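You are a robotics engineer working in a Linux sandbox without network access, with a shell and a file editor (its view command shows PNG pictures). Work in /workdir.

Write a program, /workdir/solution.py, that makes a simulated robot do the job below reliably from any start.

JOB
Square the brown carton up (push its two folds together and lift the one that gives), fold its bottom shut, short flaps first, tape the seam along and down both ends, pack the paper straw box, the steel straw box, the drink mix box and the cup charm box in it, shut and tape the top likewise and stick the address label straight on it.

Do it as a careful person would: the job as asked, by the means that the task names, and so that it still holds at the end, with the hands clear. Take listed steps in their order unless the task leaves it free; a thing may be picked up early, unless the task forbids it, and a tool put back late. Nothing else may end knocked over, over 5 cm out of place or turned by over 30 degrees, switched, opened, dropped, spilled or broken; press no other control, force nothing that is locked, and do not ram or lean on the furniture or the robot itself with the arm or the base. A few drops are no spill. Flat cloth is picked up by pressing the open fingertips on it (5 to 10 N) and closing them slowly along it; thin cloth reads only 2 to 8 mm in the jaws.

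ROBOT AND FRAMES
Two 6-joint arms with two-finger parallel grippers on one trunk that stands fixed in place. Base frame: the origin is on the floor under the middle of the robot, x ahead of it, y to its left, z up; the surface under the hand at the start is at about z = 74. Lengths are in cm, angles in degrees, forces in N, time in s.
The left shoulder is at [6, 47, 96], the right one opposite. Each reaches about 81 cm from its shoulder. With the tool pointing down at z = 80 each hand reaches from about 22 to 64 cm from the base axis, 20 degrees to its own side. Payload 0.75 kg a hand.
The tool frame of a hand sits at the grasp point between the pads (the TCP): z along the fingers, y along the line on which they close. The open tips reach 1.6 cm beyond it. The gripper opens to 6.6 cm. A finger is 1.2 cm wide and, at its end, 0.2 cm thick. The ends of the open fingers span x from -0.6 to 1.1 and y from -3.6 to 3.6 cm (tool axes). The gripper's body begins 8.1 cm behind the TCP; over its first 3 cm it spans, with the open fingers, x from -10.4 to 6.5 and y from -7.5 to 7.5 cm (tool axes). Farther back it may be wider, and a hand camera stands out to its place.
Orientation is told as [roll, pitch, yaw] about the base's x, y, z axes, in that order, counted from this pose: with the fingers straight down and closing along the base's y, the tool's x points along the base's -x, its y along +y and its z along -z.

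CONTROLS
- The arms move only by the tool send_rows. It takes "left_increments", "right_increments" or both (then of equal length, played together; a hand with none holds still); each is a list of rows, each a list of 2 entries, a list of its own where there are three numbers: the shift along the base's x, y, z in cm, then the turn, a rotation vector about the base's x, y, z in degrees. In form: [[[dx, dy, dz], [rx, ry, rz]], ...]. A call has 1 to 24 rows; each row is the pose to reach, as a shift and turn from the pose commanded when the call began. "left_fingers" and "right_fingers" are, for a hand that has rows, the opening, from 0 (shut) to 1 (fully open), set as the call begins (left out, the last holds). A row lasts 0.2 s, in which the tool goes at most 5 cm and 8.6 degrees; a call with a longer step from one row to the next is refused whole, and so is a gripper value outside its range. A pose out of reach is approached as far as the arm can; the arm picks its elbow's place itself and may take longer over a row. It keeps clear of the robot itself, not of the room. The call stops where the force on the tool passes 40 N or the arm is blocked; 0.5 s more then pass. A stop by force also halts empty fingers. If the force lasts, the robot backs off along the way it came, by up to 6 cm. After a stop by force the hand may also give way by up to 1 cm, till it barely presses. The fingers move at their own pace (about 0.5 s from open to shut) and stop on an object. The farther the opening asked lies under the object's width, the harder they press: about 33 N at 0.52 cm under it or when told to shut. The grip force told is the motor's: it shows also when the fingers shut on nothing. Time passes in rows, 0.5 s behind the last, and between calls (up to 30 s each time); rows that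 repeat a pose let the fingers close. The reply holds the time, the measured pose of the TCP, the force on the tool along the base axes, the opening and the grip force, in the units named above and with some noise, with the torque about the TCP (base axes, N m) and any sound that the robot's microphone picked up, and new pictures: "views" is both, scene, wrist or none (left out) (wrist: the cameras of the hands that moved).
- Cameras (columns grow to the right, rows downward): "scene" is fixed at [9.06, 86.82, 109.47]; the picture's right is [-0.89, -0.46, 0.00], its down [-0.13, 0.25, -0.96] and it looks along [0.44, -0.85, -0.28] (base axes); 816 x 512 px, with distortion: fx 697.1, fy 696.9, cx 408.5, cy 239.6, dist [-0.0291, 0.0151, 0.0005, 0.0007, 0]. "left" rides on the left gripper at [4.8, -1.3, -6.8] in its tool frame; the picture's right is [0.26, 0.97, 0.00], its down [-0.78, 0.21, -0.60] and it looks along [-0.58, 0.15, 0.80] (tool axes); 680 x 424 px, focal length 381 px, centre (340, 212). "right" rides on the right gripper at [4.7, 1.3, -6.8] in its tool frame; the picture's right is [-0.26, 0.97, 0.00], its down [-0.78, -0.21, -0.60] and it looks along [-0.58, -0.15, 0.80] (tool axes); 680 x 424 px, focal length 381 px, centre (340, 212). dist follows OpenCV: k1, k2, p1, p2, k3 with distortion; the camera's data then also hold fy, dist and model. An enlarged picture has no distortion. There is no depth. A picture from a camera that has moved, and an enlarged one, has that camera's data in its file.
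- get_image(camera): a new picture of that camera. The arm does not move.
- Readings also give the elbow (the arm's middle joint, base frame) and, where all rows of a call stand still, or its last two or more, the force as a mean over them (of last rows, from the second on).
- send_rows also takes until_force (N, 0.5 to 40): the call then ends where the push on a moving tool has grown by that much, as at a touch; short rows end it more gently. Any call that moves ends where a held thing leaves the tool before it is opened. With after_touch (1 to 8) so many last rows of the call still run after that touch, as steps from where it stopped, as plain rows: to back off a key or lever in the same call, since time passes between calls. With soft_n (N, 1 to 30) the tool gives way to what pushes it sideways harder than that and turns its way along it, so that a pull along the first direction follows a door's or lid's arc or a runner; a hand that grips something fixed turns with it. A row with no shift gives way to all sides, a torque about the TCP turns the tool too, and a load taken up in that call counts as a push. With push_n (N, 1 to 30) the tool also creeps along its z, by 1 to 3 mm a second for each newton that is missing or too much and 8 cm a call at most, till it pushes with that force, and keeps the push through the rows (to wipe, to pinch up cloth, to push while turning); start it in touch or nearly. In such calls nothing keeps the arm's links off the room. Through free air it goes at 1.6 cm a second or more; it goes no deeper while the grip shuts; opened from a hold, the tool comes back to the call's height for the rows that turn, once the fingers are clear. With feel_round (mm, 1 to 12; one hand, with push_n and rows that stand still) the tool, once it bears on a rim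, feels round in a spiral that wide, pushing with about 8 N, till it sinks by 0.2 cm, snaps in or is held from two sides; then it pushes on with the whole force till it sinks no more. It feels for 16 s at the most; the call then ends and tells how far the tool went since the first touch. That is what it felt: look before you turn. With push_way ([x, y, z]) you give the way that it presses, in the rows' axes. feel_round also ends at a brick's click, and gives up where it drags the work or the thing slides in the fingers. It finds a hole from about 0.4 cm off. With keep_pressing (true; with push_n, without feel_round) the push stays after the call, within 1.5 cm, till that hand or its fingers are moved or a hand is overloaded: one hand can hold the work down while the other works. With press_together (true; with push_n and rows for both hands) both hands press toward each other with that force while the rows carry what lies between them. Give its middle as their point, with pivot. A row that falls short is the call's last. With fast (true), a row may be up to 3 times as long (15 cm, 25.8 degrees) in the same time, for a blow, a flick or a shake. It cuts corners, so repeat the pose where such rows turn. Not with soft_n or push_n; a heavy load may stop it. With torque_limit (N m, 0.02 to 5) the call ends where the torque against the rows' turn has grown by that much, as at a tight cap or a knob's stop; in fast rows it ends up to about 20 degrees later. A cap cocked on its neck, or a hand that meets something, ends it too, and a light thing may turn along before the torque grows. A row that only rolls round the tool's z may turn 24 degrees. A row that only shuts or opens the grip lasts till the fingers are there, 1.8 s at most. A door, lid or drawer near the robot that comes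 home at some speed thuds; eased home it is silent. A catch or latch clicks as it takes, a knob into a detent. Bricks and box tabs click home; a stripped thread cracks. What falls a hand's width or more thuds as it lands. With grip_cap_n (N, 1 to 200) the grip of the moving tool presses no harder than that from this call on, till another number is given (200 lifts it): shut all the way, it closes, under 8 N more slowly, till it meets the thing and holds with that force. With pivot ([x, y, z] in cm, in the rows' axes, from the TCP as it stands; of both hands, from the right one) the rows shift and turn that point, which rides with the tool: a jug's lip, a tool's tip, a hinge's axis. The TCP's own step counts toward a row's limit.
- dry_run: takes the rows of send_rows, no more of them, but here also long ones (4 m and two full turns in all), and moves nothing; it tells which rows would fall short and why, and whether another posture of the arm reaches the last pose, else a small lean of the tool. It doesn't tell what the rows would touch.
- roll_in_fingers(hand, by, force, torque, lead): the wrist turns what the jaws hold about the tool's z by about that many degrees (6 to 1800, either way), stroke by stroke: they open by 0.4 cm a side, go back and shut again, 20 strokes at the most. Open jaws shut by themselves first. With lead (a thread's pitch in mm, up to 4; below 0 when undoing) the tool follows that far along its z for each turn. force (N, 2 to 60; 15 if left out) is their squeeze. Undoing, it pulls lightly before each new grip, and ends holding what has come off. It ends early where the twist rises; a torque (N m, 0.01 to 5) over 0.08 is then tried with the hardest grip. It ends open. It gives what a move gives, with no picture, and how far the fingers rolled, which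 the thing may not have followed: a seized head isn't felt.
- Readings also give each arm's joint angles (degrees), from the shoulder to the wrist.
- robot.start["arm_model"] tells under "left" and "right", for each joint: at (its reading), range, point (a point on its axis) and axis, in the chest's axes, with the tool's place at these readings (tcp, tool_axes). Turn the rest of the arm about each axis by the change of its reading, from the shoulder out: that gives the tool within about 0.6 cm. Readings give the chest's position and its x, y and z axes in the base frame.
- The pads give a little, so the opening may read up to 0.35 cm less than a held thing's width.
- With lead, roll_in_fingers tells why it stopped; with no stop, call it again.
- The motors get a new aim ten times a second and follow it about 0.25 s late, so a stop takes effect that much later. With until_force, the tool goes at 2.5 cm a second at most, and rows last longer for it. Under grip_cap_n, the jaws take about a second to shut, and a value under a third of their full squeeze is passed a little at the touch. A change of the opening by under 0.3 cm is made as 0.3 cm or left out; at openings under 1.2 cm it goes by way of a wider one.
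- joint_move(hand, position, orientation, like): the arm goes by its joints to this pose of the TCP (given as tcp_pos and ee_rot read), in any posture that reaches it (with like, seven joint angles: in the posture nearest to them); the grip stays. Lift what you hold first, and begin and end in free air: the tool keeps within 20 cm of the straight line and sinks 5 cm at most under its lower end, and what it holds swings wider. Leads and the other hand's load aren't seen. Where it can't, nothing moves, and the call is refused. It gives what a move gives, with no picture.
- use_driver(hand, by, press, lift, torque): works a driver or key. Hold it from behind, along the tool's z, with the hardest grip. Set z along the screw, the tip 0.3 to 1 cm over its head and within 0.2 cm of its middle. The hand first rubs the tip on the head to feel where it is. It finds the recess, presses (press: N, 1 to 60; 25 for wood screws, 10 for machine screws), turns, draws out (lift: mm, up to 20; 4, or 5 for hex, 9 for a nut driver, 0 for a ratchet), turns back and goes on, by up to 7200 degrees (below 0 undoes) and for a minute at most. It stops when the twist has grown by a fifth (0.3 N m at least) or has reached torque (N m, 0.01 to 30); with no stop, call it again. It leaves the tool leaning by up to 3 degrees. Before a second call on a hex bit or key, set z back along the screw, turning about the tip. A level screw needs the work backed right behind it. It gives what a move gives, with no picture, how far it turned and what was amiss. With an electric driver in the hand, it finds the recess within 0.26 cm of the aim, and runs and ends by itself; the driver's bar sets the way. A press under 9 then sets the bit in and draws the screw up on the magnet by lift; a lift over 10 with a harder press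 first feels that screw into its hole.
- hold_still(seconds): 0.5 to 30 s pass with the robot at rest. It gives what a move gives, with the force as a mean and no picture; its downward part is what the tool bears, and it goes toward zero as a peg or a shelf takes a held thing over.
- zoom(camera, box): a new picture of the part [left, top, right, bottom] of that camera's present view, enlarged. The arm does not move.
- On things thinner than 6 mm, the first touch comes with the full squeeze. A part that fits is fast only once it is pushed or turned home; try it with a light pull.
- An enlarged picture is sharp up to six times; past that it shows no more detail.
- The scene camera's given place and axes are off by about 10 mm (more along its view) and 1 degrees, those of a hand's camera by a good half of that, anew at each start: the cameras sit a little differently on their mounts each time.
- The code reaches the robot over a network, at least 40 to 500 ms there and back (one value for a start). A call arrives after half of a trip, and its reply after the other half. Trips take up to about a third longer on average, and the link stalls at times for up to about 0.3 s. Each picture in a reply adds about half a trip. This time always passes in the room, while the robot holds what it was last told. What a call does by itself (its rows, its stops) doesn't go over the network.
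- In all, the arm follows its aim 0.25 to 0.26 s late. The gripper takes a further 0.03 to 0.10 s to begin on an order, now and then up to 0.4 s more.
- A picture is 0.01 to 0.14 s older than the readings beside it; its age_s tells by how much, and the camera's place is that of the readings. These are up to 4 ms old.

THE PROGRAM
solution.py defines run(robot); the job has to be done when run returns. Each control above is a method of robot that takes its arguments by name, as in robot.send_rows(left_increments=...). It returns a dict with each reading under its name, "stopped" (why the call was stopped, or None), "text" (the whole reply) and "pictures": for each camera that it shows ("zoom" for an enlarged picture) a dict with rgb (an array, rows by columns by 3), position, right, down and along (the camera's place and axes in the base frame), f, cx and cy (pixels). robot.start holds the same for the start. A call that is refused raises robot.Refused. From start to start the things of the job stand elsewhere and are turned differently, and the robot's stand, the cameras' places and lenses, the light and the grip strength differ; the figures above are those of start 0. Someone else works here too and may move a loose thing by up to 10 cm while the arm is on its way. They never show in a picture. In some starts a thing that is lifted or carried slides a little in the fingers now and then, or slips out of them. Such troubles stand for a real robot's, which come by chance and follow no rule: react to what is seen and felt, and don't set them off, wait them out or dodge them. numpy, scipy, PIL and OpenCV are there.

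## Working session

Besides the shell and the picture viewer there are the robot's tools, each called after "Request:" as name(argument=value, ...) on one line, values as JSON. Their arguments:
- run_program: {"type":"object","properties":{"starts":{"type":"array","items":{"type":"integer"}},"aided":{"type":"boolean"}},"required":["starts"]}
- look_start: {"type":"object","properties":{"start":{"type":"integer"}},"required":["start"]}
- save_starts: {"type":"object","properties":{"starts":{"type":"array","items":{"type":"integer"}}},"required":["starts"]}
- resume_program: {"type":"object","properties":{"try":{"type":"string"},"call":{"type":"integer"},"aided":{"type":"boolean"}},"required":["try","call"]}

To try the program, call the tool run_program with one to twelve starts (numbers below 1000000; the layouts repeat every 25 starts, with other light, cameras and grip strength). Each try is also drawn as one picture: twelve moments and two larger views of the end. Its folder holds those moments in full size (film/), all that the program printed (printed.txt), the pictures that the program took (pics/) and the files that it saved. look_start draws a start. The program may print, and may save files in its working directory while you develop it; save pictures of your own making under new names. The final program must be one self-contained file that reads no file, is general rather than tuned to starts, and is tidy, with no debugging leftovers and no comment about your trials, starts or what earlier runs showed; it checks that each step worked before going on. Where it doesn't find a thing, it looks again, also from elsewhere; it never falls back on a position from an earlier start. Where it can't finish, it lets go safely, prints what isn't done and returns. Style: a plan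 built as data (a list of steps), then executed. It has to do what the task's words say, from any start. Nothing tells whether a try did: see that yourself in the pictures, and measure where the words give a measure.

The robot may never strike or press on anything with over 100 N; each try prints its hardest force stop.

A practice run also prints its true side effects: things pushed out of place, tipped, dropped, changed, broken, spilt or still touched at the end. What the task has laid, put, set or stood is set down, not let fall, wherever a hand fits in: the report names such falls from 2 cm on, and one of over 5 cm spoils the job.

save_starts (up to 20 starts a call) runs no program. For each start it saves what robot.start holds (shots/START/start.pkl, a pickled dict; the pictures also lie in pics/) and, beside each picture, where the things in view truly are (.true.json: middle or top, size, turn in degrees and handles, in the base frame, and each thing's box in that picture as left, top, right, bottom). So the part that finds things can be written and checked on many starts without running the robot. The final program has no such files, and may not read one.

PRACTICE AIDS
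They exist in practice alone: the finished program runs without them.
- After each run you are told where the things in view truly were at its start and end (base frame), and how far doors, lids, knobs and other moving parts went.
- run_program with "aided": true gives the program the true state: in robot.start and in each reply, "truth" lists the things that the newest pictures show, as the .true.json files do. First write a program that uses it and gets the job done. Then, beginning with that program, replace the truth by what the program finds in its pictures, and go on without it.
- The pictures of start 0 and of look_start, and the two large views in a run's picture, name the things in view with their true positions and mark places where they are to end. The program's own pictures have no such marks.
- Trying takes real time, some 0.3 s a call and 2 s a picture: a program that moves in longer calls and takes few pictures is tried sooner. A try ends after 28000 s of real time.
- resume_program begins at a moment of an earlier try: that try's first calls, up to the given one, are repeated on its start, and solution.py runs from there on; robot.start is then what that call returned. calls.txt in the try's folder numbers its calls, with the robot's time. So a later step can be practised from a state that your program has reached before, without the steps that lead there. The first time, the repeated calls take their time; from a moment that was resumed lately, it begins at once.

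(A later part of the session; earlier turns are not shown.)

Request:
resume_program(try="075_start6", call=133, aided=true)

```text
start 6: the program ran to its end; ended at 411 s after 66 calls; force stops 0; side effects: none; picture: runs/081_start6/film.png
truly, at the start (base frame, cm): brown carton middle [46.4, 9.2, 74.2], turned -80.0 degrees; paper straw box middle [45.8, 50.0, 76.0], turned -7.0 degrees; brown carton inside top [42.3, 8.4, 81.3], turned -80.0 degrees; steel straw box middle [44.9, 42.8, 75.6], turned -7.0 degrees; drink mix box middle [49.2, 34.8, 76.2], turned -7.0 degrees; cup charm box middle [38.9, 36.1, 75.9], turned -7.0 degrees; address label middle [54.4, -22.0, 81.5], turned -90.0 degrees; red tape gun middle [44.9, -39.5, 76.9], turned 5.0 degrees; white goods tray middle [44.9, 42.7, 74.6], turned -97.0 degrees; brown carton left bottom flap middle [37.9, 11.2, 74.8], turned to 0.0 degrees (shut 90.0, open 0.0); brown carton left wall middle [45.8, 12.6, 74.8], turned to 2.0 degrees (shut 90.0, open 0.0); brown carton front bottom flap middle [38.2, 7.7, 74.2], turned to 0.0 degrees (shut 90.0, open 0.0); brown carton left top flap middle [53.7, 14.0, 74.8], turned to 0.0 degrees (shut 90.0, open 0.0); brown carton front top flap middle [54.7, 10.6, 74.2], turned to 0.0 degrees (shut 90.0, open 0.0)
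truly, at the end (base frame, cm): brown carton middle [30.9, -5.2, 85.9], turned -92.0 degrees; paper straw box middle [45.8, 50.0, 76.0], turned -7.0 degrees; brown carton inside top [38.0, -5.5, 90.1], turned -92.0 degrees; steel straw box middle [44.9, 42.8, 75.6], turned -7.0 degrees; drink mix box middle [49.2, 34.8, 76.2], turned -7.0 degrees; cup charm box middle [38.9, 36.1, 75.9], turned -7.0 degrees; address label middle [54.4, -22.0, 81.5], turned -90.0 degrees; brown carton front bottom flap middle [33.3, -5.3, 93.3], turned to 42.7 degrees (shut 90.0, open 0.0); brown carton left bottom flap middle [38.3, 1.6, 90.6], turned to 86.3 degrees (shut 90.0, open 0.0); brown carton right bottom flap middle [37.8, -12.6, 90.6], turned to 86.0 degrees (shut 90.0, open 0.0); brown carton back bottom flap middle [42.9, -5.7, 93.5], turned to 39.7 degrees (shut 90.0, open 0.0); brown carton right wall middle [37.6, -16.2, 85.9], turned to 89.6 degrees (shut 90.0, open 0.0); brown carton left wall middle [38.5, 5.2, 85.9], turned to 89.6 degrees (shut 90.0, open 0.0); brown carton back wall middle [45.2, -5.8, 85.9], turned to 90.4 degrees (shut 90.0, open 0.0)
truly, parts that move: brown carton left bottom flap turns from 90 (shut) to 0 (open) degrees: 0 at the start, 0 to 133.3 on the way, 86.3 at the end; brown carton left wall turns from 90 (shut) to 0 (open) degrees: 2 at the start, 2 to 91.7 on the way, 89.6 at the end; brown carton front bottom flap turns from 90 (shut) to 0 (open) degrees: 0 at the start, 0 to 74.3 on the way, 42.7 at the end; brown carton left top flap turns from 90 (shut) to 0 (open) degrees: 0 at the start, 0 to 0 on the way, 0 at the end; brown carton front top flap turns from 90 (shut) to 0 (open) degrees: 0 at the start, 0 to 1.2 on the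 way, 1 at the end; brown carton right bottom flap turns from 90 (shut) to 0 (open) degrees: -0.1 at the start, -0.1 to 132.9 on the way, 86 at the end; brown carton right wall turns from 90 (shut) to 0 (open) degrees: 84 at the start, 84 to 91.7 on the way, 89.6 at the end; brown carton back bottom flap turns from 90 (shut) to 0 (open) degrees: -0.1 at the start, -0.1 to 73.7 on the way, 39.7 at the end
== fold_short_flaps bottom
carton #148 sup=0.65 p=[38.2 -5.  85.8] yaw=89 ez=-1.00 o=91 b=0,76,0,75 ERR=[ 0.3  0.4 -0.1][-0.  0.  0.] o1 
== fold_long_flaps bottom
glance #152 sup=0.35 p=[38.3 -4.6 85.8] yaw=88 ez=-1.00 o=89 b=0,76,0,75 ERR=[ 0.4  0.8 -0.1][-0.  0. -0.] o-1 
carton #157 sup=0.58 p=[38.2 -5.  85.8] yaw=89 ez=-1.00 o=91 b=0,76,0,75 ERR=[ 0.3  0.4 -0.1][-0.  0. -0.] o1 
carton #161 sup=0.61 p=[38.2 -5.  85.8] yaw=89 ez=-1.00 o=91 b=0,76,0,75 ERR=[ 0.3  0.4 -0.1][-0.  0.  0.] o1 
carton #165 sup=0.67 p=[38.2 -5.  85.8] yaw=89 ez=-1.00 o=90 b=0,76,0,75 ERR=[ 0.3  0.3 -0.1][-0.  0. -0.] o0 
carton #193 sup=0.55 p=[38.4 -5.3 85.8] yaw=88 ez=-1.00 o=88 b=45,85,41,85 ERR=[ 0.4  0.2 -0.1][-0.  0.  0.] o-1 
carton #199 sup=0.67 p=[38.4 -5.3 85.8] yaw=88 ez=-1.00 o=89 b=43,85,41,85 ERR=[ 0.4  0.2 -0.1][-0.  0.  0.] o-1
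```

```bash
cd /workdir; cat dev/p2_sight.py dev/p4_eyes.py; grep -n "def gun_at" -A14 dev/devlib_old.py; grep -n "def rehold" -A10 dev/devlib_old.py;  grep -n "ROLLER_ *=" dev/devlib_old.py
```

```text
# ---------------------------------------------------------------- fitting block models to pictures

# Hue (degrees in the plane of log colour ratios), its tolerance, and the least strength of each colour.
COLOURS = {"card": (52, 19, 0.19), "orange": (50, 20, 0.42), "red": (3, 18, 0.35), "blue": (-120, 24, 0.28),
           "purple": (-58, 22, 0.12)}
OVER_PRINT = cv2.getStructuringElement(cv2.MORPH_ELLIPSE, (31, 31))  # bridges the printing on a box
CORNERS = np.array([[a, b, c] for a in (-1, 1) for b in (-1, 1) for c in (-1, 1)], float)
EDGES = [(i, j) for i in range(8) for j in range(i) if np.abs(CORNERS[i] - CORNERS[j]).sum() == 2]


class Block:
    """A box-shaped part of a model, given by two opposite corners in a frame. Colour None only hides things."""

    def __init__(self, frame, low, high, colour):
        low, high = vec(*low), vec(*high)
        self.pose, self.half, self.colour = frame @ Pose((low + high) / 2), np.abs(high - low) / 2, colour


def cast(blocks, origin, rays):
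    """For each ray: the index of the block that it meets first (or -1), how far along, and the normal there."""
    first, depth, normal = np.full(len(rays), -1), np.full(len(rays), np.inf), np.zeros((len(rays), 3))
    for index, block in enumerate(blocks):
        start, way = (origin - block.pose.p) @ block.pose.r, rays @ block.pose.r + 1e-12
        entries, exits = np.sort([(-block.half - start) / way, (block.half - start) / way], axis=0)
        near = entries.max(axis=1)
        met = (near < exits.min(axis=1)) & (near > 0) & (near < depth)
        first[met], depth[met], normal[met] = index, near[met], block.pose.r.T[entries.argmax(axis=1)[met]]
    return first, depth, normal


def ramp(value, low, high):
    return np.clip((value - low) / (high - low), 0, 1).astype(np.float32)


def likeness(chroma, colour):
    hue, tolerance, least = COLOURS[colour]
    return (ramp(np.abs(chroma), 0.6 * least, 1.4 * least)
            * ramp(np.abs(wrap(np.angle(chroma, deg=True) - hue)), 1.3 * tolerance, 0.8 * tolerance))


def sample(image, pixels, outside=0.0):
    flat = pixels.reshape(-1, pixels.shape[-2], 2).astype(np.float32)
    return cv2.remap(image, flat, None, cv2.INTER_LINEAR, borderValue=outside).reshape(pixels.shape[:-1])


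class Camera:
    """A pinhole camera."""

    def __init__(self, pose, focus, centre):
        self.pose, self.focus, self.centre = pose, focus, centre

    def project(self, points):
        local = (points - self.pose.p) @ self.pose.r
        return self.centre + self.focus * local[..., :2] / np.maximum(local[..., 2:], 0.5)

    def rays(self, pixels):
        return np.column_stack([(pixels - self.centre) / self.focus, np.ones(len(pixels))]) @ self.pose.r.T


class View:
    """A picture of a hand's camera."""

    def __init__(self, rgb, camera, white=None):
        self.rgb, self.camera = rgb, camera
        log = np.log(cv2.GaussianBlur(self.rgb.astype(np.float32), (0, 0), 1.0) + 8)
        self.light = log.mean(axis=2)
        chroma = log[..., 0] - log[..., 1] + 1j * (log[..., 1] - log[..., 2])
        if white is None:
            grey = chroma[(np.abs(chroma) < 0.25) & (self.light > np.percentile(self.light, 40))]
            white = np.median(grey.real) + 1j * np.median(grey.imag) if grey.size else 0
        self.white, self.chroma = white, chroma - white
        shade = np.percentile(self.light, 85) - self.light
        paled = ramp(shade, 0.4, 0.9)  # card in the shade shows less colour and more grain
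        card = likeness(self.chroma + paled * (1.7 * ndimage.gaussian_filter(self.chroma, 1.3) - self.chroma), "card")
        dark = (shade > 0.75) & (np.abs(self.chroma) < 0.33) & (card < 0.5)
        self.clear = 1 - cv2.morphologyEx(dark.astype(np.float32), cv2.MORPH_OPEN, np.ones((7, 7)))
        self.shares = {"card": card}

    def share(self, colour):
        """How much each pixel looks like a colour, from 0 to 1."""
        if colour == "white" and colour not in self.shares:
            paper = cv2.morphologyEx(self.light, cv2.MORPH_CLOSE, np.ones((9, 9)))
            table = np.median(self.light[self.clear > 0])
            self.shares[colour] = ramp(paper, table + 0.05, table + 0.22) * ramp(np.abs(self.chroma), 0.3, 0.2)
        if colour not in self.shares:
            share = likeness(self.chroma, colour)
            solid = cv2.morphologyEx(share * self.clear, cv2.MORPH_OPEN, np.ones((3, 3)))
            self.shares[colour] = np.maximum(share, cv2.morphologyEx(solid, cv2.MORPH_CLOSE, OVER_PRINT))
        return self.shares[colour]

    def usable(self, colour):
        """Dark patches are taken for the robot and left out, except round the label, which lies on a dark feeder."""
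        return np.ones_like(self.clear) if colour == "white" else self.clear

    def slide_score(self, blocks, about, moves):
        """How well the coloured blocks match the picture after each (dx, dy, turn about `about`)."""
        outline = self.camera.project(np.vstack([b.pose @ (CORNERS * b.half) for b in blocks if b.colour]))
        low, high = np.maximum(outline.min(axis=0), -200) - 20, np.minimum(outline.max(axis=0), 900) + 20
        if np.any(high <= low):
            return np.zeros(len(moves))
        cell = max(3.0, np.sqrt(np.prod(high - low) / 900))
        grid = np.stack(np.meshgrid(*(np.arange(a, b, cell) for a, b in zip(low, high))), axis=-1)
        rays = self.camera.rays(grid.reshape(-1, 2))
        first, depth, _ = cast(blocks, self.camera.pose.p, rays)
        colours = np.array([b.colour or "" for b in blocks] + [""])[first].reshape(grid.shape[:2])
        score, total = np.zeros(len(moves)), 1e-6
        spin = np.exp(1j * np.radians(moves[:, 2:]))
        for colour in set(colours.ravel()) - {""}:
            away, nearest = ndimage.distance_transform_edt(colours != colour, return_indices=True)
            used = (away <= 2).ravel() & ((first < 0) | (colours != "").ravel())
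            reach = depth.reshape(away.shape)[tuple(nearest)].ravel()
            points = self.camera.pose.p + rays[used] * reach[used, None]
            flat = ((points[:, 0] - about[0]) + 1j * (points[:, 1] - about[1])) * spin
            moved = np.stack(np.broadcast_arrays(flat.real + about[0] + moves[:, :1], flat.imag + about[1] + moves[:, 1:2],
                                                 points[:, 2]), axis=-1)
            evidence = cv2.blur((2 * self.share(colour) - 1) * self.usable(colour), (int(cell), int(cell)))
            inside = away.ravel()[used] == 0
            weights = np.where(inside, 1.0, -min(1.0, 0.6 * inside.sum() / max(1, (~inside).sum())))
            score += sample(evidence, self.camera.project(moved)) @ weights
            total += used.sum()
        return score / total

    def edge_matches(self, blocks, camera, reach):
        """Points on the model's visible edges, and the places across the edge where the picture shows them."""
        owner, local, along = [], [], []
        usable = self.usable(blocks[0].colour)
        for index, block in enumerate(blocks):
            for i, j in EDGES if block.colour else ():
                a, b = CORNERS[i] * block.half, CORNERS[j] * block.half
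                count = int(np.linalg.norm(b - a) / 0.8)
                owner += [index] * count
                local += [(a + (b - a) * (k + 0.5) / count) / block.half for k in range(count)]
                along += [block.pose.r @ unit(b - a)] * count
        owner, local, along = np.array(owner), np.array(local), np.array(along)
        points = block_points(blocks, owner, local)
        pixels = camera.project(points)
        tangent = camera.project(points + 0.2 * along) - pixels
        length = np.linalg.norm(tangent, axis=1)
        across = tangent[:, ::-1] * vec(1, -1) / (length[:, None] + 1e-9)
        distance = (points - camera.pose.p) @ camera.pose.r[:, 2]
        sides = [cast(blocks, camera.pose.p, camera.rays(pixels + side * across)) for side in (-1.2, 1.2)]
        (one, near_one, face_one), (two, near_two, face_two) = sides
        names = np.array([b.colour or "hidden" for b in blocks] + [""])
        bent = ((np.abs((face_one * face_two).sum(axis=1)) < 0.8) | (names[one] != names[two])
                | (np.maximum(near_one, near_two) > distance + 2))
        seen = ((np.minimum(near_one, near_two) > distance - 0.6) & ((one == owner) | (two == owner)) & bent
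                & (length > 0.3) & (distance > 4) & (names[one] != "hidden") & (names[two] != "hidden")
                & (sample(usable, pixels[None])[0] > 0.5))
        if not seen.any():
            return owner[:0], local[:0], pixels[:0], across[:0], np.zeros(0), 0
        owner, local, pixels, across, one, two = (a[seen] for a in (owner, local, pixels, across, one, two))
        offsets = np.arange(-reach - 3, reach + 4)
        lines = pixels[:, None] + offsets[:, None] * across[:, None]

        def step(profile):
            return (profile[:, 4:-2] + profile[:, 5:-1] - profile[:, 1:-5] - profile[:, 2:-4]) / 2

        shade = np.tanh(np.abs(step(sample(self.light, lines))) / 0.3)
        sign = (names[two] == names[owner]).astype(float) - (names[one] == names[owner])
        response = shade * np.where(sign == 0, 0.6, 0.25)[:, None]
        for colour in set(names[owner]):
            mine = names[owner] == colour
            change = step(sample(self.share(colour), lines[mine]))
            response[mine] += np.where(sign[mine, None] == 0, -np.abs(change), sign[mine, None] * change)
        response *= ndimage.minimum_filter1d(sample(usable, lines), 7)[:, 3:-3]
        best = (response * np.exp(-0.5 * (offsets[3:-3] / reach) ** 2)).argmax(axis=1).clip(1, 2 * reach - 1)
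        before, peak, after = (response[np.arange(len(best)), best + k] for k in (-1, 0, 1))
        found = best - reach + np.clip((after - before) / (2 * np.maximum(2 * peak - before - after, 1e-3)), -1, 1)
        return owner, local, pixels + found[:, None] * across, across, ramp(peak, 0.08, 0.7), np.abs(sign)


def block_points(blocks, owner, local):
    places, axes = np.array([b.pose.p for b in blocks]), np.array([b.pose.r * b.half for b in blocks])
    return places[owner] + np.einsum("nij,nj->ni", axes[owner], local)


def fit_edges(views, build, guess, spread, start=None, reaches=(14, 10, 7, 5, 4, 3)):
    """Fit numbers to pictures. build(numbers) gives each view's camera pose and blocks.

    Returns the numbers, their uncertainty, and the share of the visible outline that the pictures bear out.
    """
    numbers = guess if start is None else start
    for reach in reaches:
        matches = [view.edge_matches(blocks, camera, reach) for view, (camera, blocks) in zip(views, build(numbers))]

        def misses(values):
            return np.concatenate([((camera.project(block_points(blocks, m[0], m[1])) - m[2]) * m[3]).sum(axis=1)
                                   for (camera, blocks), m in zip(build(values), matches)])

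        miss, trust = misses(numbers), np.concatenate([m[4] for m in matches])
        slopes = np.column_stack([(misses(numbers + nudge) - miss) / 0.01 for nudge in np.diag(0.01 * spread)])
        change = np.zeros(len(guess))
        for scale in reach * vec(0.6, 0.4, 0.3, 0.3):
            weight = trust / (1 + ((miss + slopes @ change) / scale) ** 2) ** 2 / 6
            stiffness = slopes.T @ (slopes * weight[:, None]) + np.eye(len(guess))
            change = -np.linalg.solve(stiffness, slopes.T @ (weight * miss) + (numbers - guess) / spread)
        numbers = numbers + change * spread
    outline = np.concatenate([m[5] * np.ones(len(m[4])) for m in matches])
    support = (outline * trust * (np.abs(miss + slopes @ change) < 2)).sum() / (outline.sum() + 4)
    return numbers, spread * np.sqrt(np.diag(np.linalg.inv(stiffness))), support


def slide(views, blocks, pose, reach, swing):
    """The pose on the table, within a reach and a turn of the given one, at which the blocks match best."""
    pitch = max(0.6, reach / 10)
    shifts = pitch * np.arange(-round(reach / pitch), round(reach / pitch) + 1)
    turns = np.linspace(-swing, swing, 2 * int(np.ceil(swing / 6)) + 1)
    moves = np.stack(np.meshgrid(shifts, shifts, turns), axis=-1).reshape(-1, 3)
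    score = sum(view.slide_score(blocks, pose.p, moves) for view in views)
    return slid(pose, moves[np.argmax(score - 1e-4 * np.abs(moves).sum(axis=1))])


def slid(pose, move):
    return pose.turned(turn(Z, move[2]), pose.p) + vec(move[0], move[1], 0)


def place(views, blocks_at, pose, reach=3.0, swing=8.0, shape=(), leeway=()):
    """Find a thing on the table. blocks_at(pose, *shape) is its model; its shape numbers are fitted too."""
    if reach > 6:
        pose = slide(views, blocks_at(pose, *shape), pose, reach, swing)
        reach, swing = 2.0, max(6.0, swing / 2)
    if reach:
        pose = slide(views, blocks_at(pose, *shape), pose, reach, swing)

    def build(numbers):
        blocks = blocks_at(slid(pose, numbers), *numbers[3:])
        return [(view.camera, blocks) for view in views]

    numbers, _, support = fit_edges(views, build, vec(0, 0, 0, *shape), vec(1.5, 1.5, 6, *leeway), reaches=(10, 7, 5, 3, 3))
    return slid(pose, numbers), numbers[3:], support


# ---------------------------------------------------------------- looking

PARK = {"left": Pose((30, 46, 108), TOOL_DOWN), "right": Pose((30, -46, 108), TOOL_DOWN)}
SIDE = {"left": 1, "right": -1}
OTHER = {"left": "right", "right": "left"}


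def heading_of(direction):
    return atand(direction[1], direction[0])


def in_reach(hand, pose):
    """Whether the arm can stand there with room to spare, clear of the trunk."""
    wrist = pose @ vec(0, 0, -HAND_LENGTH)
    return np.linalg.norm(wrist - SHOULDER[hand]) < 58 and wrist[0] > 21


class Eyes:
    """Takes pictures with the hands' cameras and calibrates the arms by them."""

    def __init__(self, rig):
        self.rig, self.white = rig, {}

    def shoot(self, hand):
        arm, picture = self.rig.arms[hand], self.rig.robot.get_image(camera=hand)["pictures"][hand]
        joints = inverse(hand, camera_pose(picture) @ arm.mount.inv(), arm.read_joints)
        pose = forward(hand, joints + arm.error) @ arm.mount @ arm.mount_error
        view = View(picture["rgb"], Camera(pose, picture["f"], vec(picture["cx"], picture["cy"]) - 0.5), self.white.get(hand))
        view.hand, view.joints = hand, joints
        self.white[hand] = view.white
        return view

    def viewpoints(self, hand, target, heading, dip, distance):
        """Tool poses, with their joint angles, from which the camera sees the target between the open fingers."""
        along = vec(cosd(heading) * cosd(dip), sind(heading) * cosd(dip), -sind(dip))
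        for roll in range(0, 360, 20):
            axes = aim(along, vec(-sind(heading), cosd(heading), 0)) @ turn(Z, roll) @ turn(X, -6)
            pose = Pose(target - distance * along, axes) @ self.rig.arms[hand].mount.inv()
            if in_reach(hand, pose):
                for joints in postures(hand, pose):
                    if joint_margin(joints) > 12 and abs(joints[4]) > 25:
                        yield pose, joints

    def look(self, hand, target, heading, dip, distance):
        """A picture from the given side and steepness, or from the nearest to them that the arm can reach."""
        arm = self.rig.arms[hand]
        easy = heading_of(target - SHOULDER[hand])
        for share in np.linspace(0, 1, 6):
            towards = heading + share * wrap(easy - heading)
            choice = [(np.abs(joints - arm.joints).max() + 200 * (joints[4] < 0), pose) for pose, joints
                      in self.viewpoints(hand, target, towards, dip + share * (50 - dip), distance)
                      if (pose @ HAND_OUTLINE)[:, 2].min() > TABLE + 9]
            if choice:
                self.rig.travel(**{hand: min(choice, key=lambda entry: entry[0])[1]}, gaps={hand: FULL_GAP})
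                return self.shoot(hand)
        raise Trouble(f"the {hand} hand cannot get to look there")

    def spread_viewpoints(self, hand, target, count):
        """Viewpoints whose wrist angles differ as much as possible."""
        pool = [(pose, joints) for heading in range(-150, 180, 30) for dip, distance in ((42, 44), (58, 38), (78, 41))
                for pose, joints in self.viewpoints(hand, target, heading, dip, distance)
                if joints[4] > 0 and np.abs(joints[3:]).max() < 125 and pose.p[0] < 58 and pose.p[2] > TABLE + 21
                and (pose @ HAND_OUTLINE)[:, 2].min() > TABLE + 17]
        angles = np.array([joints * vec(1.5, 1.5, 1.5, 1, 1.5, 0.7) for _, joints in pool])
        picked = [np.argmax(angles[:, 5])]
        while len(picked) < count:
            picked.append(np.argmax(np.linalg.norm(angles[:, None] - angles[picked], axis=2).min(axis=1)))
        return [pool[k][0] for k in sorted(picked, key=lambda k: angles[k, 5])]

    def calibrate(self, pose):
        """Find each arm's joint and camera errors from many views of the flat carton that lies near a pose."""
        views = []
        for hand in HANDS:
            for viewpoint in self.spread_viewpoints(hand, pose.p, 7):
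                self.rig.travel(**{hand: viewpoint})
                views.append(self.shoot(hand))
            self.rig.travel(**{hand: PARK[hand]})

        def cameras(numbers):
            errors = dict(zip(HANDS, numbers[:24].reshape(2, 12)))
            for view in views:
                error = errors[view.hand]
                eye = forward(view.hand, view.joints + error[6:]) @ self.rig.arms[view.hand].mount
                yield Camera(eye @ Pose(error[:3], turn(error[3:6])), view.camera.focus, view.camera.centre)

        def build(numbers):
            blocks = flat_carton(slid(pose, numbers[24:])).blocks()
            return [(camera, blocks) for camera in cameras(numbers)]

        marks = vec((8, 12, 1), (-8, 12, 1), (8, -12, 1), (-8, -12, 1))
        seen = [view.camera.project(slide([view], flat_carton(pose).blocks(), pose, 6, 8) @ marks) for view in views]
        spread = vec(*[0.4, 0.4, 0.8, 0.35, 0.35, 0.35, 1, 1, 1, 2.5, 2.5, 2.5] * 2, 4, 4, 6)

        def misses(numbers):
            points = slid(pose, numbers[24:]) @ marks
            pixels = [camera.project(points) - wanted for camera, wanted in zip(cameras(numbers), seen)]
            return np.concatenate([np.ravel(pixels) / 8, numbers / spread])

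        rough = optimize.least_squares(misses, np.zeros(27), loss="soft_l1", x_scale=spread, max_nfev=12).x
        numbers, doubt, support = fit_edges(views, build, np.zeros(27), spread, rough, (20, 14, 10, 7, 5, 3, 3))
        dbg('cal', numbers=numbers, doubt=doubt, support=support, views=views, built=build(numbers))  # DEV
        if support < 0.75:
            raise Trouble("the pictures of the flat carton do not agree")
        for hand, error in zip(HANDS, numbers[:24].reshape(2, 12)):
            self.rig.arms[hand].calibrate(error)
        return slid(pose, numbers[24:])
62:def gun_at(P,travel,lam):
63-    t=unit(travel); gx=-Z*cosd(lam)-t*sind(lam); gy=-t*cosd(lam)+Z*sind(lam); R=np.column_stack([gx,gy,np.cross(gx,gy)])
64-    return Pose(P-R@ROLLER_,R)
65-def rehold(b,tag=''):
66-    g=b.right.pose@b.hold.inv(); o=zoom_at(b,g.p,45); e=gun_true(o,g,b.right.pose.r[:,1])
67-    if e is None: print(tag,'gun unseen'); return
68-    b.hold=h=e.inv()@b.right.pose
69-    print(tag,'tcp in gun',h.p,'beta',round(atand(h.r[0,2],-h.r[2,2]),1),'tooly',h.r[:,1],'roller',e@ROLLER_,'gx',e.r[:,0],'F',b.right.force,'g',b.right.gap,cst(o)[-40:])
70-def carton_true(o,prior):
71-    t=T(o); fl=dict(prior.flaps); th=prior.opening
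72-    for w in WALLS:
73-        for e in ENDS:
74-            if f'{w} {e} flap' in t: fl[w,e]=t[f'{w} {e} flap']['now']
75-    for w in ('left','right','back'):
76-        if f'{w} wall' in t: th=t[f'{w} wall']['now'] if w!='back' else 180-t[f'{w} wall']['now']
65:def rehold(b,tag=''):
66-    g=b.right.pose@b.hold.inv(); o=zoom_at(b,g.p,45); e=gun_true(o,g,b.right.pose.r[:,1])
67-    if e is None: print(tag,'gun unseen'); return
68-    b.hold=h=e.inv()@b.right.pose
69-    print(tag,'tcp in gun',h.p,'beta',round(atand(h.r[0,2],-h.r[2,2]),1),'tooly',h.r[:,1],'roller',e@ROLLER_,'gx',e.r[:,0],'F',b.right.force,'g',b.right.gap,cst(o)[-40:])
70-def carton_true(o,prior):
71-    t=T(o); fl=dict(prior.flaps); th=prior.opening
72-    for w in WALLS:
73-        for e in ENDS:
74-            if f'{w} {e} flap' in t: fl[w,e]=t[f'{w} {e} flap']['now']
75-    for w in ('left','right','back'):
61:ROLLER_=vec(14.1,-5,0.2)
```

```bash
cd /workdir; for r in 048 049 050 051; do echo "## $r"; cut -c1-235 runs/${r}_start0/printed.txt | head -60; done
```

```text
## 048
shut #100 | r p=[ 43.  -46.1  76.5] e=[-0.2  0.1 -0.1] er=[-0.  0.  0.] F=[2. 1. 5.] g=2.17
up tcp in gun [-9.16 -1.89 -0.82] beta 75.1 tooly [ 0.04  1.   -0.02] roller [ 52.8  -48.83  82.54] gx [ 0.23  0.04 -0.97] F [ 2.56 -0.11 -8.51] g 2.17 8 C=[33.0, -5.6, 85.9] yaw=-88.0 tilt=90
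pitch tcp in gun [-9.27 -1.55 -1.52] beta 110.2 tooly [ 0.02  1.   -0.02] roller [ 56.64 -49.87  84.72] gx [ 0.35  0.01 -0.94] F [10.74 -1.52 -1.49] g 2.17 8 C=[33.0, -5.6, 85.9] yaw=-88.0 tilt=90
(array([ 28.14, -20.48,  96.11,  -6.69,  80.75,  50.73]), 25.0)
show tcp in gun [-9.36 -1.99 -1.21] beta 113.0 tooly [ 0.01  1.   -0.03] roller [ 36.84 -31.22  92.1 ] gx [ 0.05  0.25 -0.97] F [ -5.7  -4.5 -11.6] g 2.17 8 C=[33.0, -5.6, 85.9] yaw=-88.0 tilt=90
held #109 | l p=[40.2  1.4 93. ] e=[ 0.2 -0.3  0.4] er=[-1. -0. -0.] F=[ 5. -6. 16.] g=6.54
held #110 p=[39.9 -5.7 85.9] ex=[-0.04  1.   -0.  ] ez=[ 0. -0. -1.] open=87 bot(f,l,b,r)=[89, 90, 88, 90] top=[3, 0, 1, -1] err=0.1
near tcp in gun [-9.02 -1.84 -1.31] beta 113.7 tooly [ 0.    1.   -0.02] roller [40.89 -8.03 95.39] gx [-0.01  0.41 -0.91] F [ 2.9 -7.8  3.6] g 2.17 0 C=[33.0, -5.3, 86.1] yaw=-88.0 tilt=90
near #118 e=[ 0.5 -0.6  0. ] F=[  2. -19.   4.] tq=[-0.32 -0.36 -0.25] g=2.26 lam=20 roller est [-1.7  0.1 -7.2] true [-4.   0.3 -7.6] p=[40.5 -5.1 86.4] ex=[-0.04 f [90, 90, 3, 4]
   >> #119 heard: rip
press #120 e=[-0.8  0.1 -0.2] F=[ 4. -8. 13.] tq=[-0.88  0.18 -0.4 ] g=2.26 lam=21 roller est [-0.9 -1.7 -5.5] true [-2.9 -0.2 -6.3] p=[40.4 -4.9 85.9] ex=[-0.02 f [90, 90, 3, 4]
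   >> #121 heard: rip
rolled #122 e=[-3.2  3.  -1.5] F=[6. 8. 4.] tq=[ 0.22 -0.12 -0.13] g=2.17 lam=28 roller est [-5.9 -5.4 -4.2] true [-5.2  0.9 -6.5] p=[40.4 -4.9 85.9] ex=[-0.02 f [90, 90, 3, 4]
   >> #123 heard: snap
off #125 p=[39.9 -5.1 85.9] ex=[-0.04  1.    0.  ] ez=[ 0.  0. -1.] open=87 bot(f,l,b,r)=[90, 90, 90, 90] top=[3, 0, 4, -1] err=0.1
pushed #129 p=[ 39.7 -18.2  85.9] ex=[-0.03  1.    0.  ] ez=[ 0.  0. -1.] open=87 bot(f,l,b,r)=[90, 90, 90, 90] top=[1, 0, 1, -1] err=0.1
held #135 | l p=[ 33.  -13.   92.7] e=[-0.  -0.   0.1] er=[ 0. -0.  0.] F=[-3. 12. 17.] g=0.0
near tcp in gun [-8.16 -1.67 -1.23] beta 100.8 tooly [ 0.01  1.   -0.03] roller [43.72 -3.89 88.51] gx [ 0.21  0.23 -0.95] F [ 9.8 15.8  3.5] g 2.17  C=[32.6, -18.1, 85.9] yaw=-88.0 tilt=90
near #142 e=[-0.1  0.1  0.1] F=[-10. -12. -12.] tq=[-0.15  0.02  0.1 ] g=2.17 lam=10 roller est [13.3 -0.1 -1.1] true [13.5  0.  -1.3] p=[ 39.7 -18.2  85.9] ex=[-0 f [90, 90, 0, 1]
[ck wall #142]
(array([52.43, 23.47, 51.93, -2.17, 90.21, 49.21]), 25.0) [12.06 -5.07 -0.4 ]
0 #144 e=[ 0.   0.2 -0.4] F=[12. 17.  4.] tq=[-0.35  0.07 -0.11] g=2.17 lam=10 roller est [12.2 -0.2 -0.6] true [12.3  0.  -0.8] p=[ 39.8 -18.2  85.9] ex=[-0 f [90, 90, 0, 1]
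(array([53.21, 25.88, 47.74, -4.2 , 94.33, 49.24]), 25.0) [10.85 -5.07 -0.41]
3 #146 e=[-0.5  0.4  0.2] F=[ -9. -13. -12.] tq=[ 0.59  0.05 -0.01] g=2.17 lam=9 roller est [11.4 -0.5 -1.2] true [12.1 -0.3 -1.3] p=[ 39.8 -18.2  85.9] ex=[-0 f [90, 90, 0, 1]
(array([53.97, 28.53, 43.14, -6.23, 98.64, 49.02]), 25.0) [ 9.64 -5.07 -0.48]
6 #148 e=[-0.5  0.3  0.2] F=[-11. -13. -14.] tq=[ 0.67  0.06 -0.05] g=2.21 lam=9 roller est [10.2 -0.5 -1.2] true [12.2 -0.4 -1.2] p=[ 39.8 -18.2  85.9] ex=[-0 f [90, 90, 0, 1]
(array([ 54.71,  31.52,  37.93,  -8.29, 103.21,  48.52]), np.float64(21.93381238162143)) [ 8.44 -5.07 -0.61]
   >> #149 heard: rip
9 #150 e=[-0.8  0.7  0.2] F=[-10. -10. -14.] tq=[ 1.45 -0.14  0.02] g=2.26 lam=8 roller est [ 9.6 -0.8 -1.3] true [12.1 -0.7 -1.3] p=[ 39.8 -18.3  85.9] ex=[-0 f [90, 90, 0, 1]
(array([ 55.43,  35.07,  31.67, -10.46, 108.25,  47.65]), np.float64(15.667123164507082)) [ 7.24 -5.07 -0.8 ]
12 #152 e=[-1.   0.9  0.3] F=[ -9. -10. -15.] tq=[ 1.96 -0.2   0.07] g=2.26 lam=5 roller est [ 9.7 -0.9 -1.6] true [12.1 -0.9 -1.4] p=[ 39.5 -19.2  85.9] ex=[-0 f [90, 90, 1, 1]
## 049
(10.86, -4.3, 0, 8, 0) m25 #145 e=[-0.1  0.1  0.1] F=[ -9. -15. -12.] tq=[-0.04 -0.06  0.14] g=2.17 lam=8 roller est [12.3 -0.1 -0.8] true [12.4 -1.2 -0.9] p=[ 39.8 -18.2  85.9] ex=[-0 f [90, 90, 0, 1]
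(10.86, -4.3, 0, 8, 6) m21 #147 e=[-0.6  0.1  0.1] F=[-11. -11. -15.] tq=[ 1.46 -0.12 -0.08] g=2.26 lam=8 roller est [ 9.6 -0.6 -0.9] true [12.2 -1.6 -0.8] p=[ 39.8 -18.3  85.9] ex=[-0 f [90, 90, 0, 1]
(10.86, -2.3, 0, 8, 6) m9 #149 e=[-0.7  0.2 -0. ] F=[ -8.  -7. -12.] tq=[ 1.48  0.01 -0.06] g=2.26 lam=8 roller est [ 9.7 -0.8 -2.8] true [12.1 -1.8 -2.7] p=[ 39.8 -18.3  85.9] ex=[-0 f [90, 90, 0, 1]
(10.86, -0.5, 0, 10, 6) m7 #151 e=[-0.8  0.2  0.2] F=[-1.  5. -9.] tq=[ 1.11 -0.21 -0.19] g=2.26 lam=10 roller est [ 9.7 -0.8 -4.8] true [12.1 -1.6 -4.7] p=[ 39.8 -18.3  85.9] ex=[-0 f [90, 90, 0, 1]
(10.86, 0, 45, 13, 6) m18 #153 e=[-0.4  0.  -0.4] F=[ 9. 15.  5.] tq=[ 0.44 -0.05 -0.22] g=2.25 lam=12 roller est [ 9.1 -0.7 -5.4] true [11.5 -1.5 -5.5] p=[ 39.8 -18.3  85.9] ex=[-0 f [90, 90, 0, 1]
(10.86, 0, 90, 16, 7) m25 #155 e=[-0.2  0.3 -1. ] F=[12. 14.  6.] tq=[-0.21  0.09 -0.15] g=2.17 lam=17 roller est [10.7 -0.7 -5.1] true [11.5 -1.4 -5.3] p=[ 39.8 -18.3  85.9] ex=[-0 f [90, 90, 0, 1]
(9, 0, 90, 20, 7) m25 #157 e=[-0.5  0.6 -0.4] F=[ 9. 12.  6.] tq=[ 0.3   0.12 -0.08] g=2.17 lam=23 roller est [ 9.5 -0.8 -5.8] true [10.8 -1.5 -6.2] p=[ 39.8 -18.3  85.9] ex=[-0 f [90, 90, 0, 1]
(6, 0, 90, 25, 7) m25 #159 e=[-0.4  0.2 -0.4] F=[8. 7. 4.] tq=[-0.07  0.2  -0.08] g=2.17 lam=27 roller est [ 5.9 -0.7 -5.7] true [ 7.1 -1.6 -6.3] p=[ 39.8 -18.3  85.9] ex=[-0 f [90, 90, 0, 1]
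(3, 0, 90, 30, 7) m25 #161 e=[-0.3  0.1 -0.5] F=[8. 5. 4.] tq=[-0.23  0.27 -0.04] g=2.17 lam=31 roller est [ 2.7 -0.7 -5.5] true [ 3.9 -1.5 -6.3] p=[ 39.8 -18.3  85.9] ex=[-0 f [90, 90, 0, 1]
(0, 0, 90, 35, 7) m25 #163 e=[-0.3 -0.1 -0.5] F=[7. 5. 1.] tq=[-0.17 -0.13 -0.2 ] g=2.17 lam=35 roller est [-0.7 -0.7 -5.4] true [ 0.3 -1.3 -6.2] p=[ 39.8 -18.3  85.9] ex=[-0 f [90, 90, 0, 1]
(-3, 0, 90, 42, 7) m25 #165 e=[-0.3 -0.1 -0.4] F=[8. 2. 2.] tq=[-0.22 -0.08 -0.21] g=2.17 lam=41 roller est [-4.1 -0.7 -5.2] true [-3.1 -0.8 -6.2] p=[ 39.8 -18.3  85.9] ex=[-0 f [90, 90, 0, 1]
   >> #166 heard: rip
(-6, 0, 90, 50, 7) m25 #167 e=[-0.2  0.1 -0.4] F=[-1.  2.  3.] tq=[ 0.27 -0.02 -0.16] g=2.17 lam=49 roller est [-7.  -0.4 -4.9] true [-6.2 -0.1 -6.1] p=[ 39.8 -18.3  85.9] ex=[-0 f [90, 90, 0, 1]
   >> #168 heard: rip
(-9, 0, 90, 55, 7) m25 #169 e=[-0.3  0.3 -0.4] F=[-4.  3.  1.] tq=[ 0.44  0.06 -0.13] g=2.17 lam=54 roller est [-9.9 -0.7 -4.6] true [-9.1  0.1 -6.2] p=[ 39.8 -18.3  85.9] ex=[-0 f [90, 90, 0, 1]
(-10.86, 0, 90, 60, 7) m25 #171 e=[-0.3 -0.3 -0.9] F=[-4.  3. -3.] tq=[-0.26  0.09 -0.1 ] g=2.21 lam=51 roller est [-12.7  -0.8  -3.5] true [-13.6   0.3  -3.5] p=[ 39.8 -18.3  85.9] ex=[-0 f [90, 90, 0, 1]
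(-10.86, 0, 135, 62, 7) m25 #173 e=[-0.4  0.3 -0.6] F=[ 2.  0. -2.] tq=[-0.72  0.16 -0.15] g=2.21 lam=59 roller est [-11.5  -1.2  -5.1] true [-12.4   0.   -5.1] p=[ 39.8 -18.3  85.9] ex=[-0 f [90, 90, 0, 1]
(-10.86, -0.5, 180, 65, 7) m25 #175 e=[-0.5  0.7  0.2] F=[ 0.  1. -1.] tq=[-0.7   0.21 -0.13] g=2.21 lam=69 roller est [-9.8 -1.1 -7.3] true [-10.8   0.3  -7.1] p=[ 39.8 -18.3  85.9] ex=[-0 f [90, 90, 0, 1]
(-10.86, -2.5, 180, 65, 7) m25 #177 e=[-0.4  0.6  0.5] F=[ 1. -1.  2.] tq=[0.18 0.13 0.04] g=2.17 lam=72 roller est [-9.9 -0.9 -5.7] true [-10.4   0.4  -6. ] p=[ 39.8 -18.3  85.9] ex=[-0 f [90, 90, 0, 1]
(-10.86, -5, 180, 65, 7) m25 #179 e=[-0.4  0.8  0.7] F=[ 2. -1.  4.] tq=[ 0.59  0.12 -0.06] g=2.22 lam=78 roller est [-9.6 -0.8 -3.6] true [-9.6  0.7 -6.1] p=[ 39.8 -18.3  85.9] ex=[-0 f [90, 90, 0, 1]
[ck down #179]
   >> #180 heard: rip
55
45
   >> #182 heard: rip
35
   >> #183 heard: rip
25
   >> #184 heard: rip
   >> #185 heard: rip, snap
end #187 p=[ 39.8 -18.3  85.9] ex=[-0.03  1.   -0.  ] ez=[ 0. -0. -1.] open=87 bot(f,l,b,r)=[90, 90, 90, 90] top=[1, 0, 1, -1] err=0.1
## 050
(10.86, -4.3, 0, 10, 0, 1) m25 true [13.3 -1.1 -0.5] lam 10 tilt -2.9 steer 1.6 tq -0.32 [ 39.8 -18.2  85.9]
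 tcp in gun [-8.08 -1.72 -1.23] beta 103.7 tooly [ 0.02  1.   -0.01] roller [38.21 -5.   86.35] gx [-0.06  0.17 -0.98] F [10.3 12.6  3.6] g 2.17  C=[32.6, -18.1, 85.9] yaw=-88.0 tilt=90
(10.86, -4.3, 0, 10, 0, 0.5) m25 true [12.6  0.2 -0.4] lam 9 tilt 0.1 steer -0.4 tq -0.35 [ 39.8 -18.2  85.9]
   >> #149 heard: rip
(10.86, -4.3, 0, 9, 6) m25 true [11.9 -0.6 -0.8] lam 8 tilt 0.0 steer 1.0 tq 1.56 [ 39.8 -18.3  85.9]
   >> #151 heard: rip
(10.86, -2.3, 0, 10, 6) m24 true [12.1 -1.  -2.3] lam 9 tilt -0.9 steer 0.3 tq 0.94 [ 39.8 -18.3  85.9]
   >> #153 heard: rip
(10.86, -0.7, 0, 12, 6) m25 true [12.  -1.1 -3.8] lam 11 tilt -0.9 steer 0.2 tq 1.26 [ 39.8 -18.3  85.9]
(10.86, 0, 45, 15, 5) m25 true [11.5 -0.8 -5.4] lam 14 tilt -0.9 steer 0.0 tq 0.31 [ 39.8 -18.3  85.9]
(10, 0, 90, 18, 7) m25 true [11.5 -0.8 -5.5] lam 20 tilt -1.0 steer 0.7 tq 0.21 [ 39.8 -18.3  85.9]
   >> #159 heard: rip
(7, 0, 90, 22, 7) m25 true [ 7.9 -0.4 -6.3] lam 24 tilt -0.8 steer -1.2 tq 0.02 [ 39.8 -18.3  85.9]
   >> #161 heard: rip
(4, 0, 90, 25, 7) m25 true [ 4.9 -0.3 -6.3] lam 27 tilt -0.9 steer -1.2 tq -0.11 [ 39.8 -18.3  85.9]
(4, 0, 90, 25, 0, 0.5) m25 true [ 4.7  0.1 -7.1] lam 26 tilt 0.2 steer -1.0 tq -0.34 [ 39.8 -18.3  85.9]
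 tcp in gun [-7.99 -2.02 -1.25] beta 103.0 tooly [ 0.03  1.   -0.03] roller [ 39.72 -13.56  92.93] gx [-0.    0.44 -0.9 ] F [ -2.7  -0.7 -10.6] g 2.17  C=[32.6, -18.2, 85.9] yaw=-88.0 tilt=90
(4, 0, 90, 25, 0, 0.5) m25 true [ 4.3 -0.  -7. ] lam 25 tilt 0.2 steer 0.0 tq -0.11 [ 39.8 -18.3  85.9]
   >> #168 heard: rip
(4, 0, 90, 25, 7) m25 true [ 4.1 -0.  -6.2] lam 25 tilt 0.2 steer 0.1 tq 0.07 [ 39.8 -18.3  85.9]
   >> #170 heard: rip
(0, 0, 90, 30, 7) m25 true [ 0.1 -0.1 -6.2] lam 30 tilt 0.1 steer -0.1 tq 0.18 [ 39.8 -18.3  85.9]
   >> #172 heard: rip, rip
(-3, 0, 90, 35, 7) m25 true [-2.8  0.2 -6.2] lam 35 tilt 1.0 steer 0.5 tq 0.18 [ 39.8 -18.3  85.9]
(-3, 0, 90, 35, 0, 0.5) m25 true [-2.4  0.5 -7.3] lam 36 tilt 1.1 steer -0.3 tq -0.5 [ 39.8 -18.3  85.9]
 tcp in gun [-7.85 -2.22 -1.48] beta 101.8 tooly [ 0.04  1.   -0.03] roller [ 40.37 -20.63  93.16] gx [ 0.    0.59 -0.81] F [ 0.9  2.4 -8.6] g 2.17  C=[32.6, -18.2, 85.9] yaw=-88.0 tilt=90
(-3, 0, 90, 35, 0, 0.5) m25 true [-2.5  0.2 -7.2] lam 36 tilt 1.1 steer 0.5 tq -0.45 [ 39.8 -18.3  85.9]
   >> #179 heard: rip
(-3, 0, 90, 35, 7) m25 true [-2.8  0.1 -6.2] lam 36 tilt 0.1 steer -0.3 tq 0.49 [ 39.8 -18.3  85.9]
   >> #181 heard: rip, rip
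(-7, 0, 90, 40, 7) m25 true [-6.9  0.1 -6.2] lam 40 tilt 1.0 steer 0.2 tq 0.47 [ 39.8 -18.3  85.9]
   >> #183 heard: rip
(-10, 0, 90, 40, 7) m25 true [-9.7  0.3 -6.2] lam 41 tilt 1.0 steer 0.2 tq 0.29 [ 39.8 -18.3  85.9]
(-10, 0, 90, 40, 0, 1) m25 true [-9.9  0.4 -7.1] lam 40 tilt 1.0 steer -0.4 tq -0.6 [ 39.8 -18.3  85.9]
(-10.86, 0, 135, 55, 0, 1.5) m25 true [-12.5   1.   -7.3] lam 56 tilt 2.0 steer -1.2 tq -0.67 [ 39.8 -18.3  85.9]
(-10.86, -1.8, 180, 62, 0, 1) m25 true [-13.    1.3  -3.6] lam 63 tilt 2.0 steer -2.1 tq -0.52 [ 39.8 -18.3  85.9]
(-10.86, -1.5, 180, 62, 6) m25 true [-12.3   1.1  -4. ] lam 62 tilt 1.0 steer -2.9 tq -0.75 [ 39.8 -18.2  85.9]
   >> #193 heard: rip
(-10.86, -3.5, 180, 62, 6) m25 true [-12.3   1.3  -2. ] lam 62 tilt 1.1 steer -3.1 tq -0.51 [ 39.8 -18.2  85.9]
(-10.86, -5.5, 180, 62, 6) m25 true [-12.3   1.3   0. ] lam 62 tilt 1.1 steer -3.1 tq -0.54 [ 39.8 -18.2  85.9]
(-10.86, -5.5, 180, 62, 0, 1) m25 true [-14.5   1.4   1.4] lam 58 tilt 1.1 steer -3.0 tq -0.22 [ 39.8 -18.2  85.9]
[ck down #198]
3
5
7
   >> #202 heard: snap
9
end #205 p=[ 39.8 -18.2  85.9] ex=[-0.04  1.   -0.  ] ez=[-0. -0. -1.] open=87 bot(f,l,b,r)=[90, 90, 90, 90] top=[0, 0, 1, -1] err=0.1
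[ck taped #205]
## 051
   >> #206 right hand out of reach, approached as far as the arm can: row 13 (row 13: the arm can't take that pose from this posture; short by 1.8 cm and 5.0 degrees)
   >> #207 right hand out of reach, approached as far as the arm can: row 1 (row 1: the arm can't take that pose from this posture; short by 0.7 cm and 0.0 degrees)
nose tcp in gun [-9.05 -1.05 -1.66] beta 120.4 tooly [ 0.01  1.   -0.04] roller [ 60.77 -50.89  77.05] gx [ 0.4   0.01 -0.92] F [ 0.4 -0.7  0.5] g 2.16  C=[32.7, -17.5, 85.9] yaw=-88.0 tilt=90
laid #209 | r p=[ 42.1 -46.4  83.2] e=[-0.9  0.1  6.6] er=[ 3.  3. -1.] F=[-9.  2.  0.] g=2.17
laid tcp in gun [-8.07 -1.81 -0.25] beta 12.6 tooly [-0.05  1.   -0.03] roller [ 63.12 -51.43  77.19] gx [ 0.96 -0.08 -0.28] F [-9.1   1.62  0.28] g 2.17  C=[32.7, -17.5, 85.9] yaw=-88.0 tilt=90
address label: [59.3, -26.8, 81.5] yaw=-80.0 tilt=0  red tape gun: [48.0, -46.8, 76.9] yaw=7.0 tilt=0 [[38.9, -49.7, 76.9]]
[ck gunback #213]
1 1 [(array([  45.85,   38.44,   90.18,  -69.07,  -43.7 , -130.92]), 25.0), (array([  -4.72,   23.25,  120.25, -104.52,  -82.02, -143.39]), np.float64(12.247316448831839))] [np.float64(43.698030093393896), np.float64(58.564090053263726
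1 -1 [(array([ 45.85,  38.44,  90.18, 110.93,  43.7 ,  49.08]), 25.0), (array([ -4.72,  23.25, 120.25,  75.48,  82.02,  36.61]), 25.0)] [np.float64(42.262456373106374), np.float64(58.56409005326381)]
-1 1 [(array([  45.85,   38.44,   90.18,  110.93,   43.7 , -130.92]), 25.0), (array([  -4.72,   23.25,  120.25,   75.48,   82.02, -143.39]), 25.0)] [np.float64(43.698030093393896), np.float64(58.564090053263726)]
-1 -1 [(array([ 45.85,  38.44,  90.18, -69.07, -43.7 ,  49.08]), 25.0), (array([  -4.72,   23.25,  120.25, -104.52,  -82.02,   36.61]), np.float64(17.961777466095896))] [np.float64(42.262456373106374), np.float64(58.56409005326381)]
held #220 | l p=[39.3 -5.9 86.2] e=[ 0.  -0.1  0.4] er=[-0. -0. -0.] F=[-5. 12.  4.] g=6.57 | r p=[ 40.1 -30.6  89.6] e=[-0.2 -0.   3.8] er=[ 1.  0. -0.] F=[ 5. -5. -4.] g=6.55
held #221 p=[ 39.9 -18.6  85.9] ex=[-0.05  1.   -0.  ] ez=[ 0. -0. -1.] open=87 bot(f,l,b,r)=[79, 89, 73, 89] top=[0, 0, 1, -1] err=0.1
up #222 | l p=[39.2 -6.  91.8] e=[-0.2 -0.1 -0.1] er=[ 0. -0. -1.] F=[ 6. -3. -9.] g=6.55 | r p=[ 39.9 -30.5  95.8] e=[-0.4  0.2  3.9] er=[ 1.  1. -0.] F=[-0. -3. -6.] g=6.55
up #223 p=[ 37.9 -19.   90.7] ex=[ 0.04  1.   -0.08] ez=[-0.53 -0.05 -0.85] open=87 bot(f,l,b,r)=[78, 89, 73, 89] top=[1, 0, 1, -1] err=0.1
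rolled #224 | l p=[39.4 -0.3 92.4] e=[-0.6 -0.7  0.4] er=[-0. -0. -1.] F=[-6.  4.  5.] g=6.55 | r p=[ 40.  -24.1  95.8] e=[-0.4  0.5  3.8] er=[1. 1. 7.] F=[-7. -0.  4.] g=6.57
rolled #225 p=[ 38.9 -13.5  81.3] ex=[ 0.05  1.   -0.  ] ez=[-1.    0.05 -0.  ] open=87 bot(f,l,b,r)=[78, 89, 73, 89] top=[1, 0, 1, -1] err=0.2
rolled #226 | l p=[39.6  5.7 93.8] e=[-0.4 -0.6  0.6] er=[-1. -0. -1.] F=[10. -6. -4.] g=6.55 | r p=[ 39.7 -17.6  97.5] e=[-0.3  0.7  4.2] er=[-5.  2.  7.] F=[ 9.  3. -1.] g=6.57
rolled #227 p=[ 38.9 -13.5  81.3] ex=[ 0.05  1.   -0.  ] ez=[-1.    0.05 -0.  ] open=87 bot(f,l,b,r)=[78, 89, 73, 89] top=[1, 0, 1, -1] err=0.1
   >> #228 stopped in row 13 (right hand): the force on the tool passed its limit at 40 N (the readings are from after the stop); the commanded pose is now the measured one
down #228 | l p=[39.6  5.6 80.8] e=[0. 0. 0.] er=[0. 0. 0.] F=[ 4. -3. -6.] g=6.55 | r p=[ 41.5 -16.2  89.5] e=[0. 0. 0.] er=[0. 0. 0.] F=[3. 0. 0.] g=6.57
down #229 p=[ 38.9 -13.5  81.3] ex=[ 0.05  1.   -0.  ] ez=[-1.    0.05 -0.  ] open=87 bot(f,l,b,r)=[78, 89, 73, 89] top=[1, 0, 1, -1] err=0.1
   >> #230 stopped in row 4 (right hand): the force on the tool passed its limit at 52 N (the readings are from after the stop); the commanded pose is now the measured one
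   >> #231 stopped in row 5 (right hand): the force on the tool passed its limit at 40 N (the readings are from after the stop); the commanded pose is now the measured one
free #233 p=[ 38.9 -13.5  81.3] ex=[ 0.04  1.   -0.  ] ez=[-1.    0.04  0.  ] open=87 bot(f,l,b,r)=[78, 89, 73, 89] top=[1, 0, 1, -1] err=0.1
[ck over #233]
```

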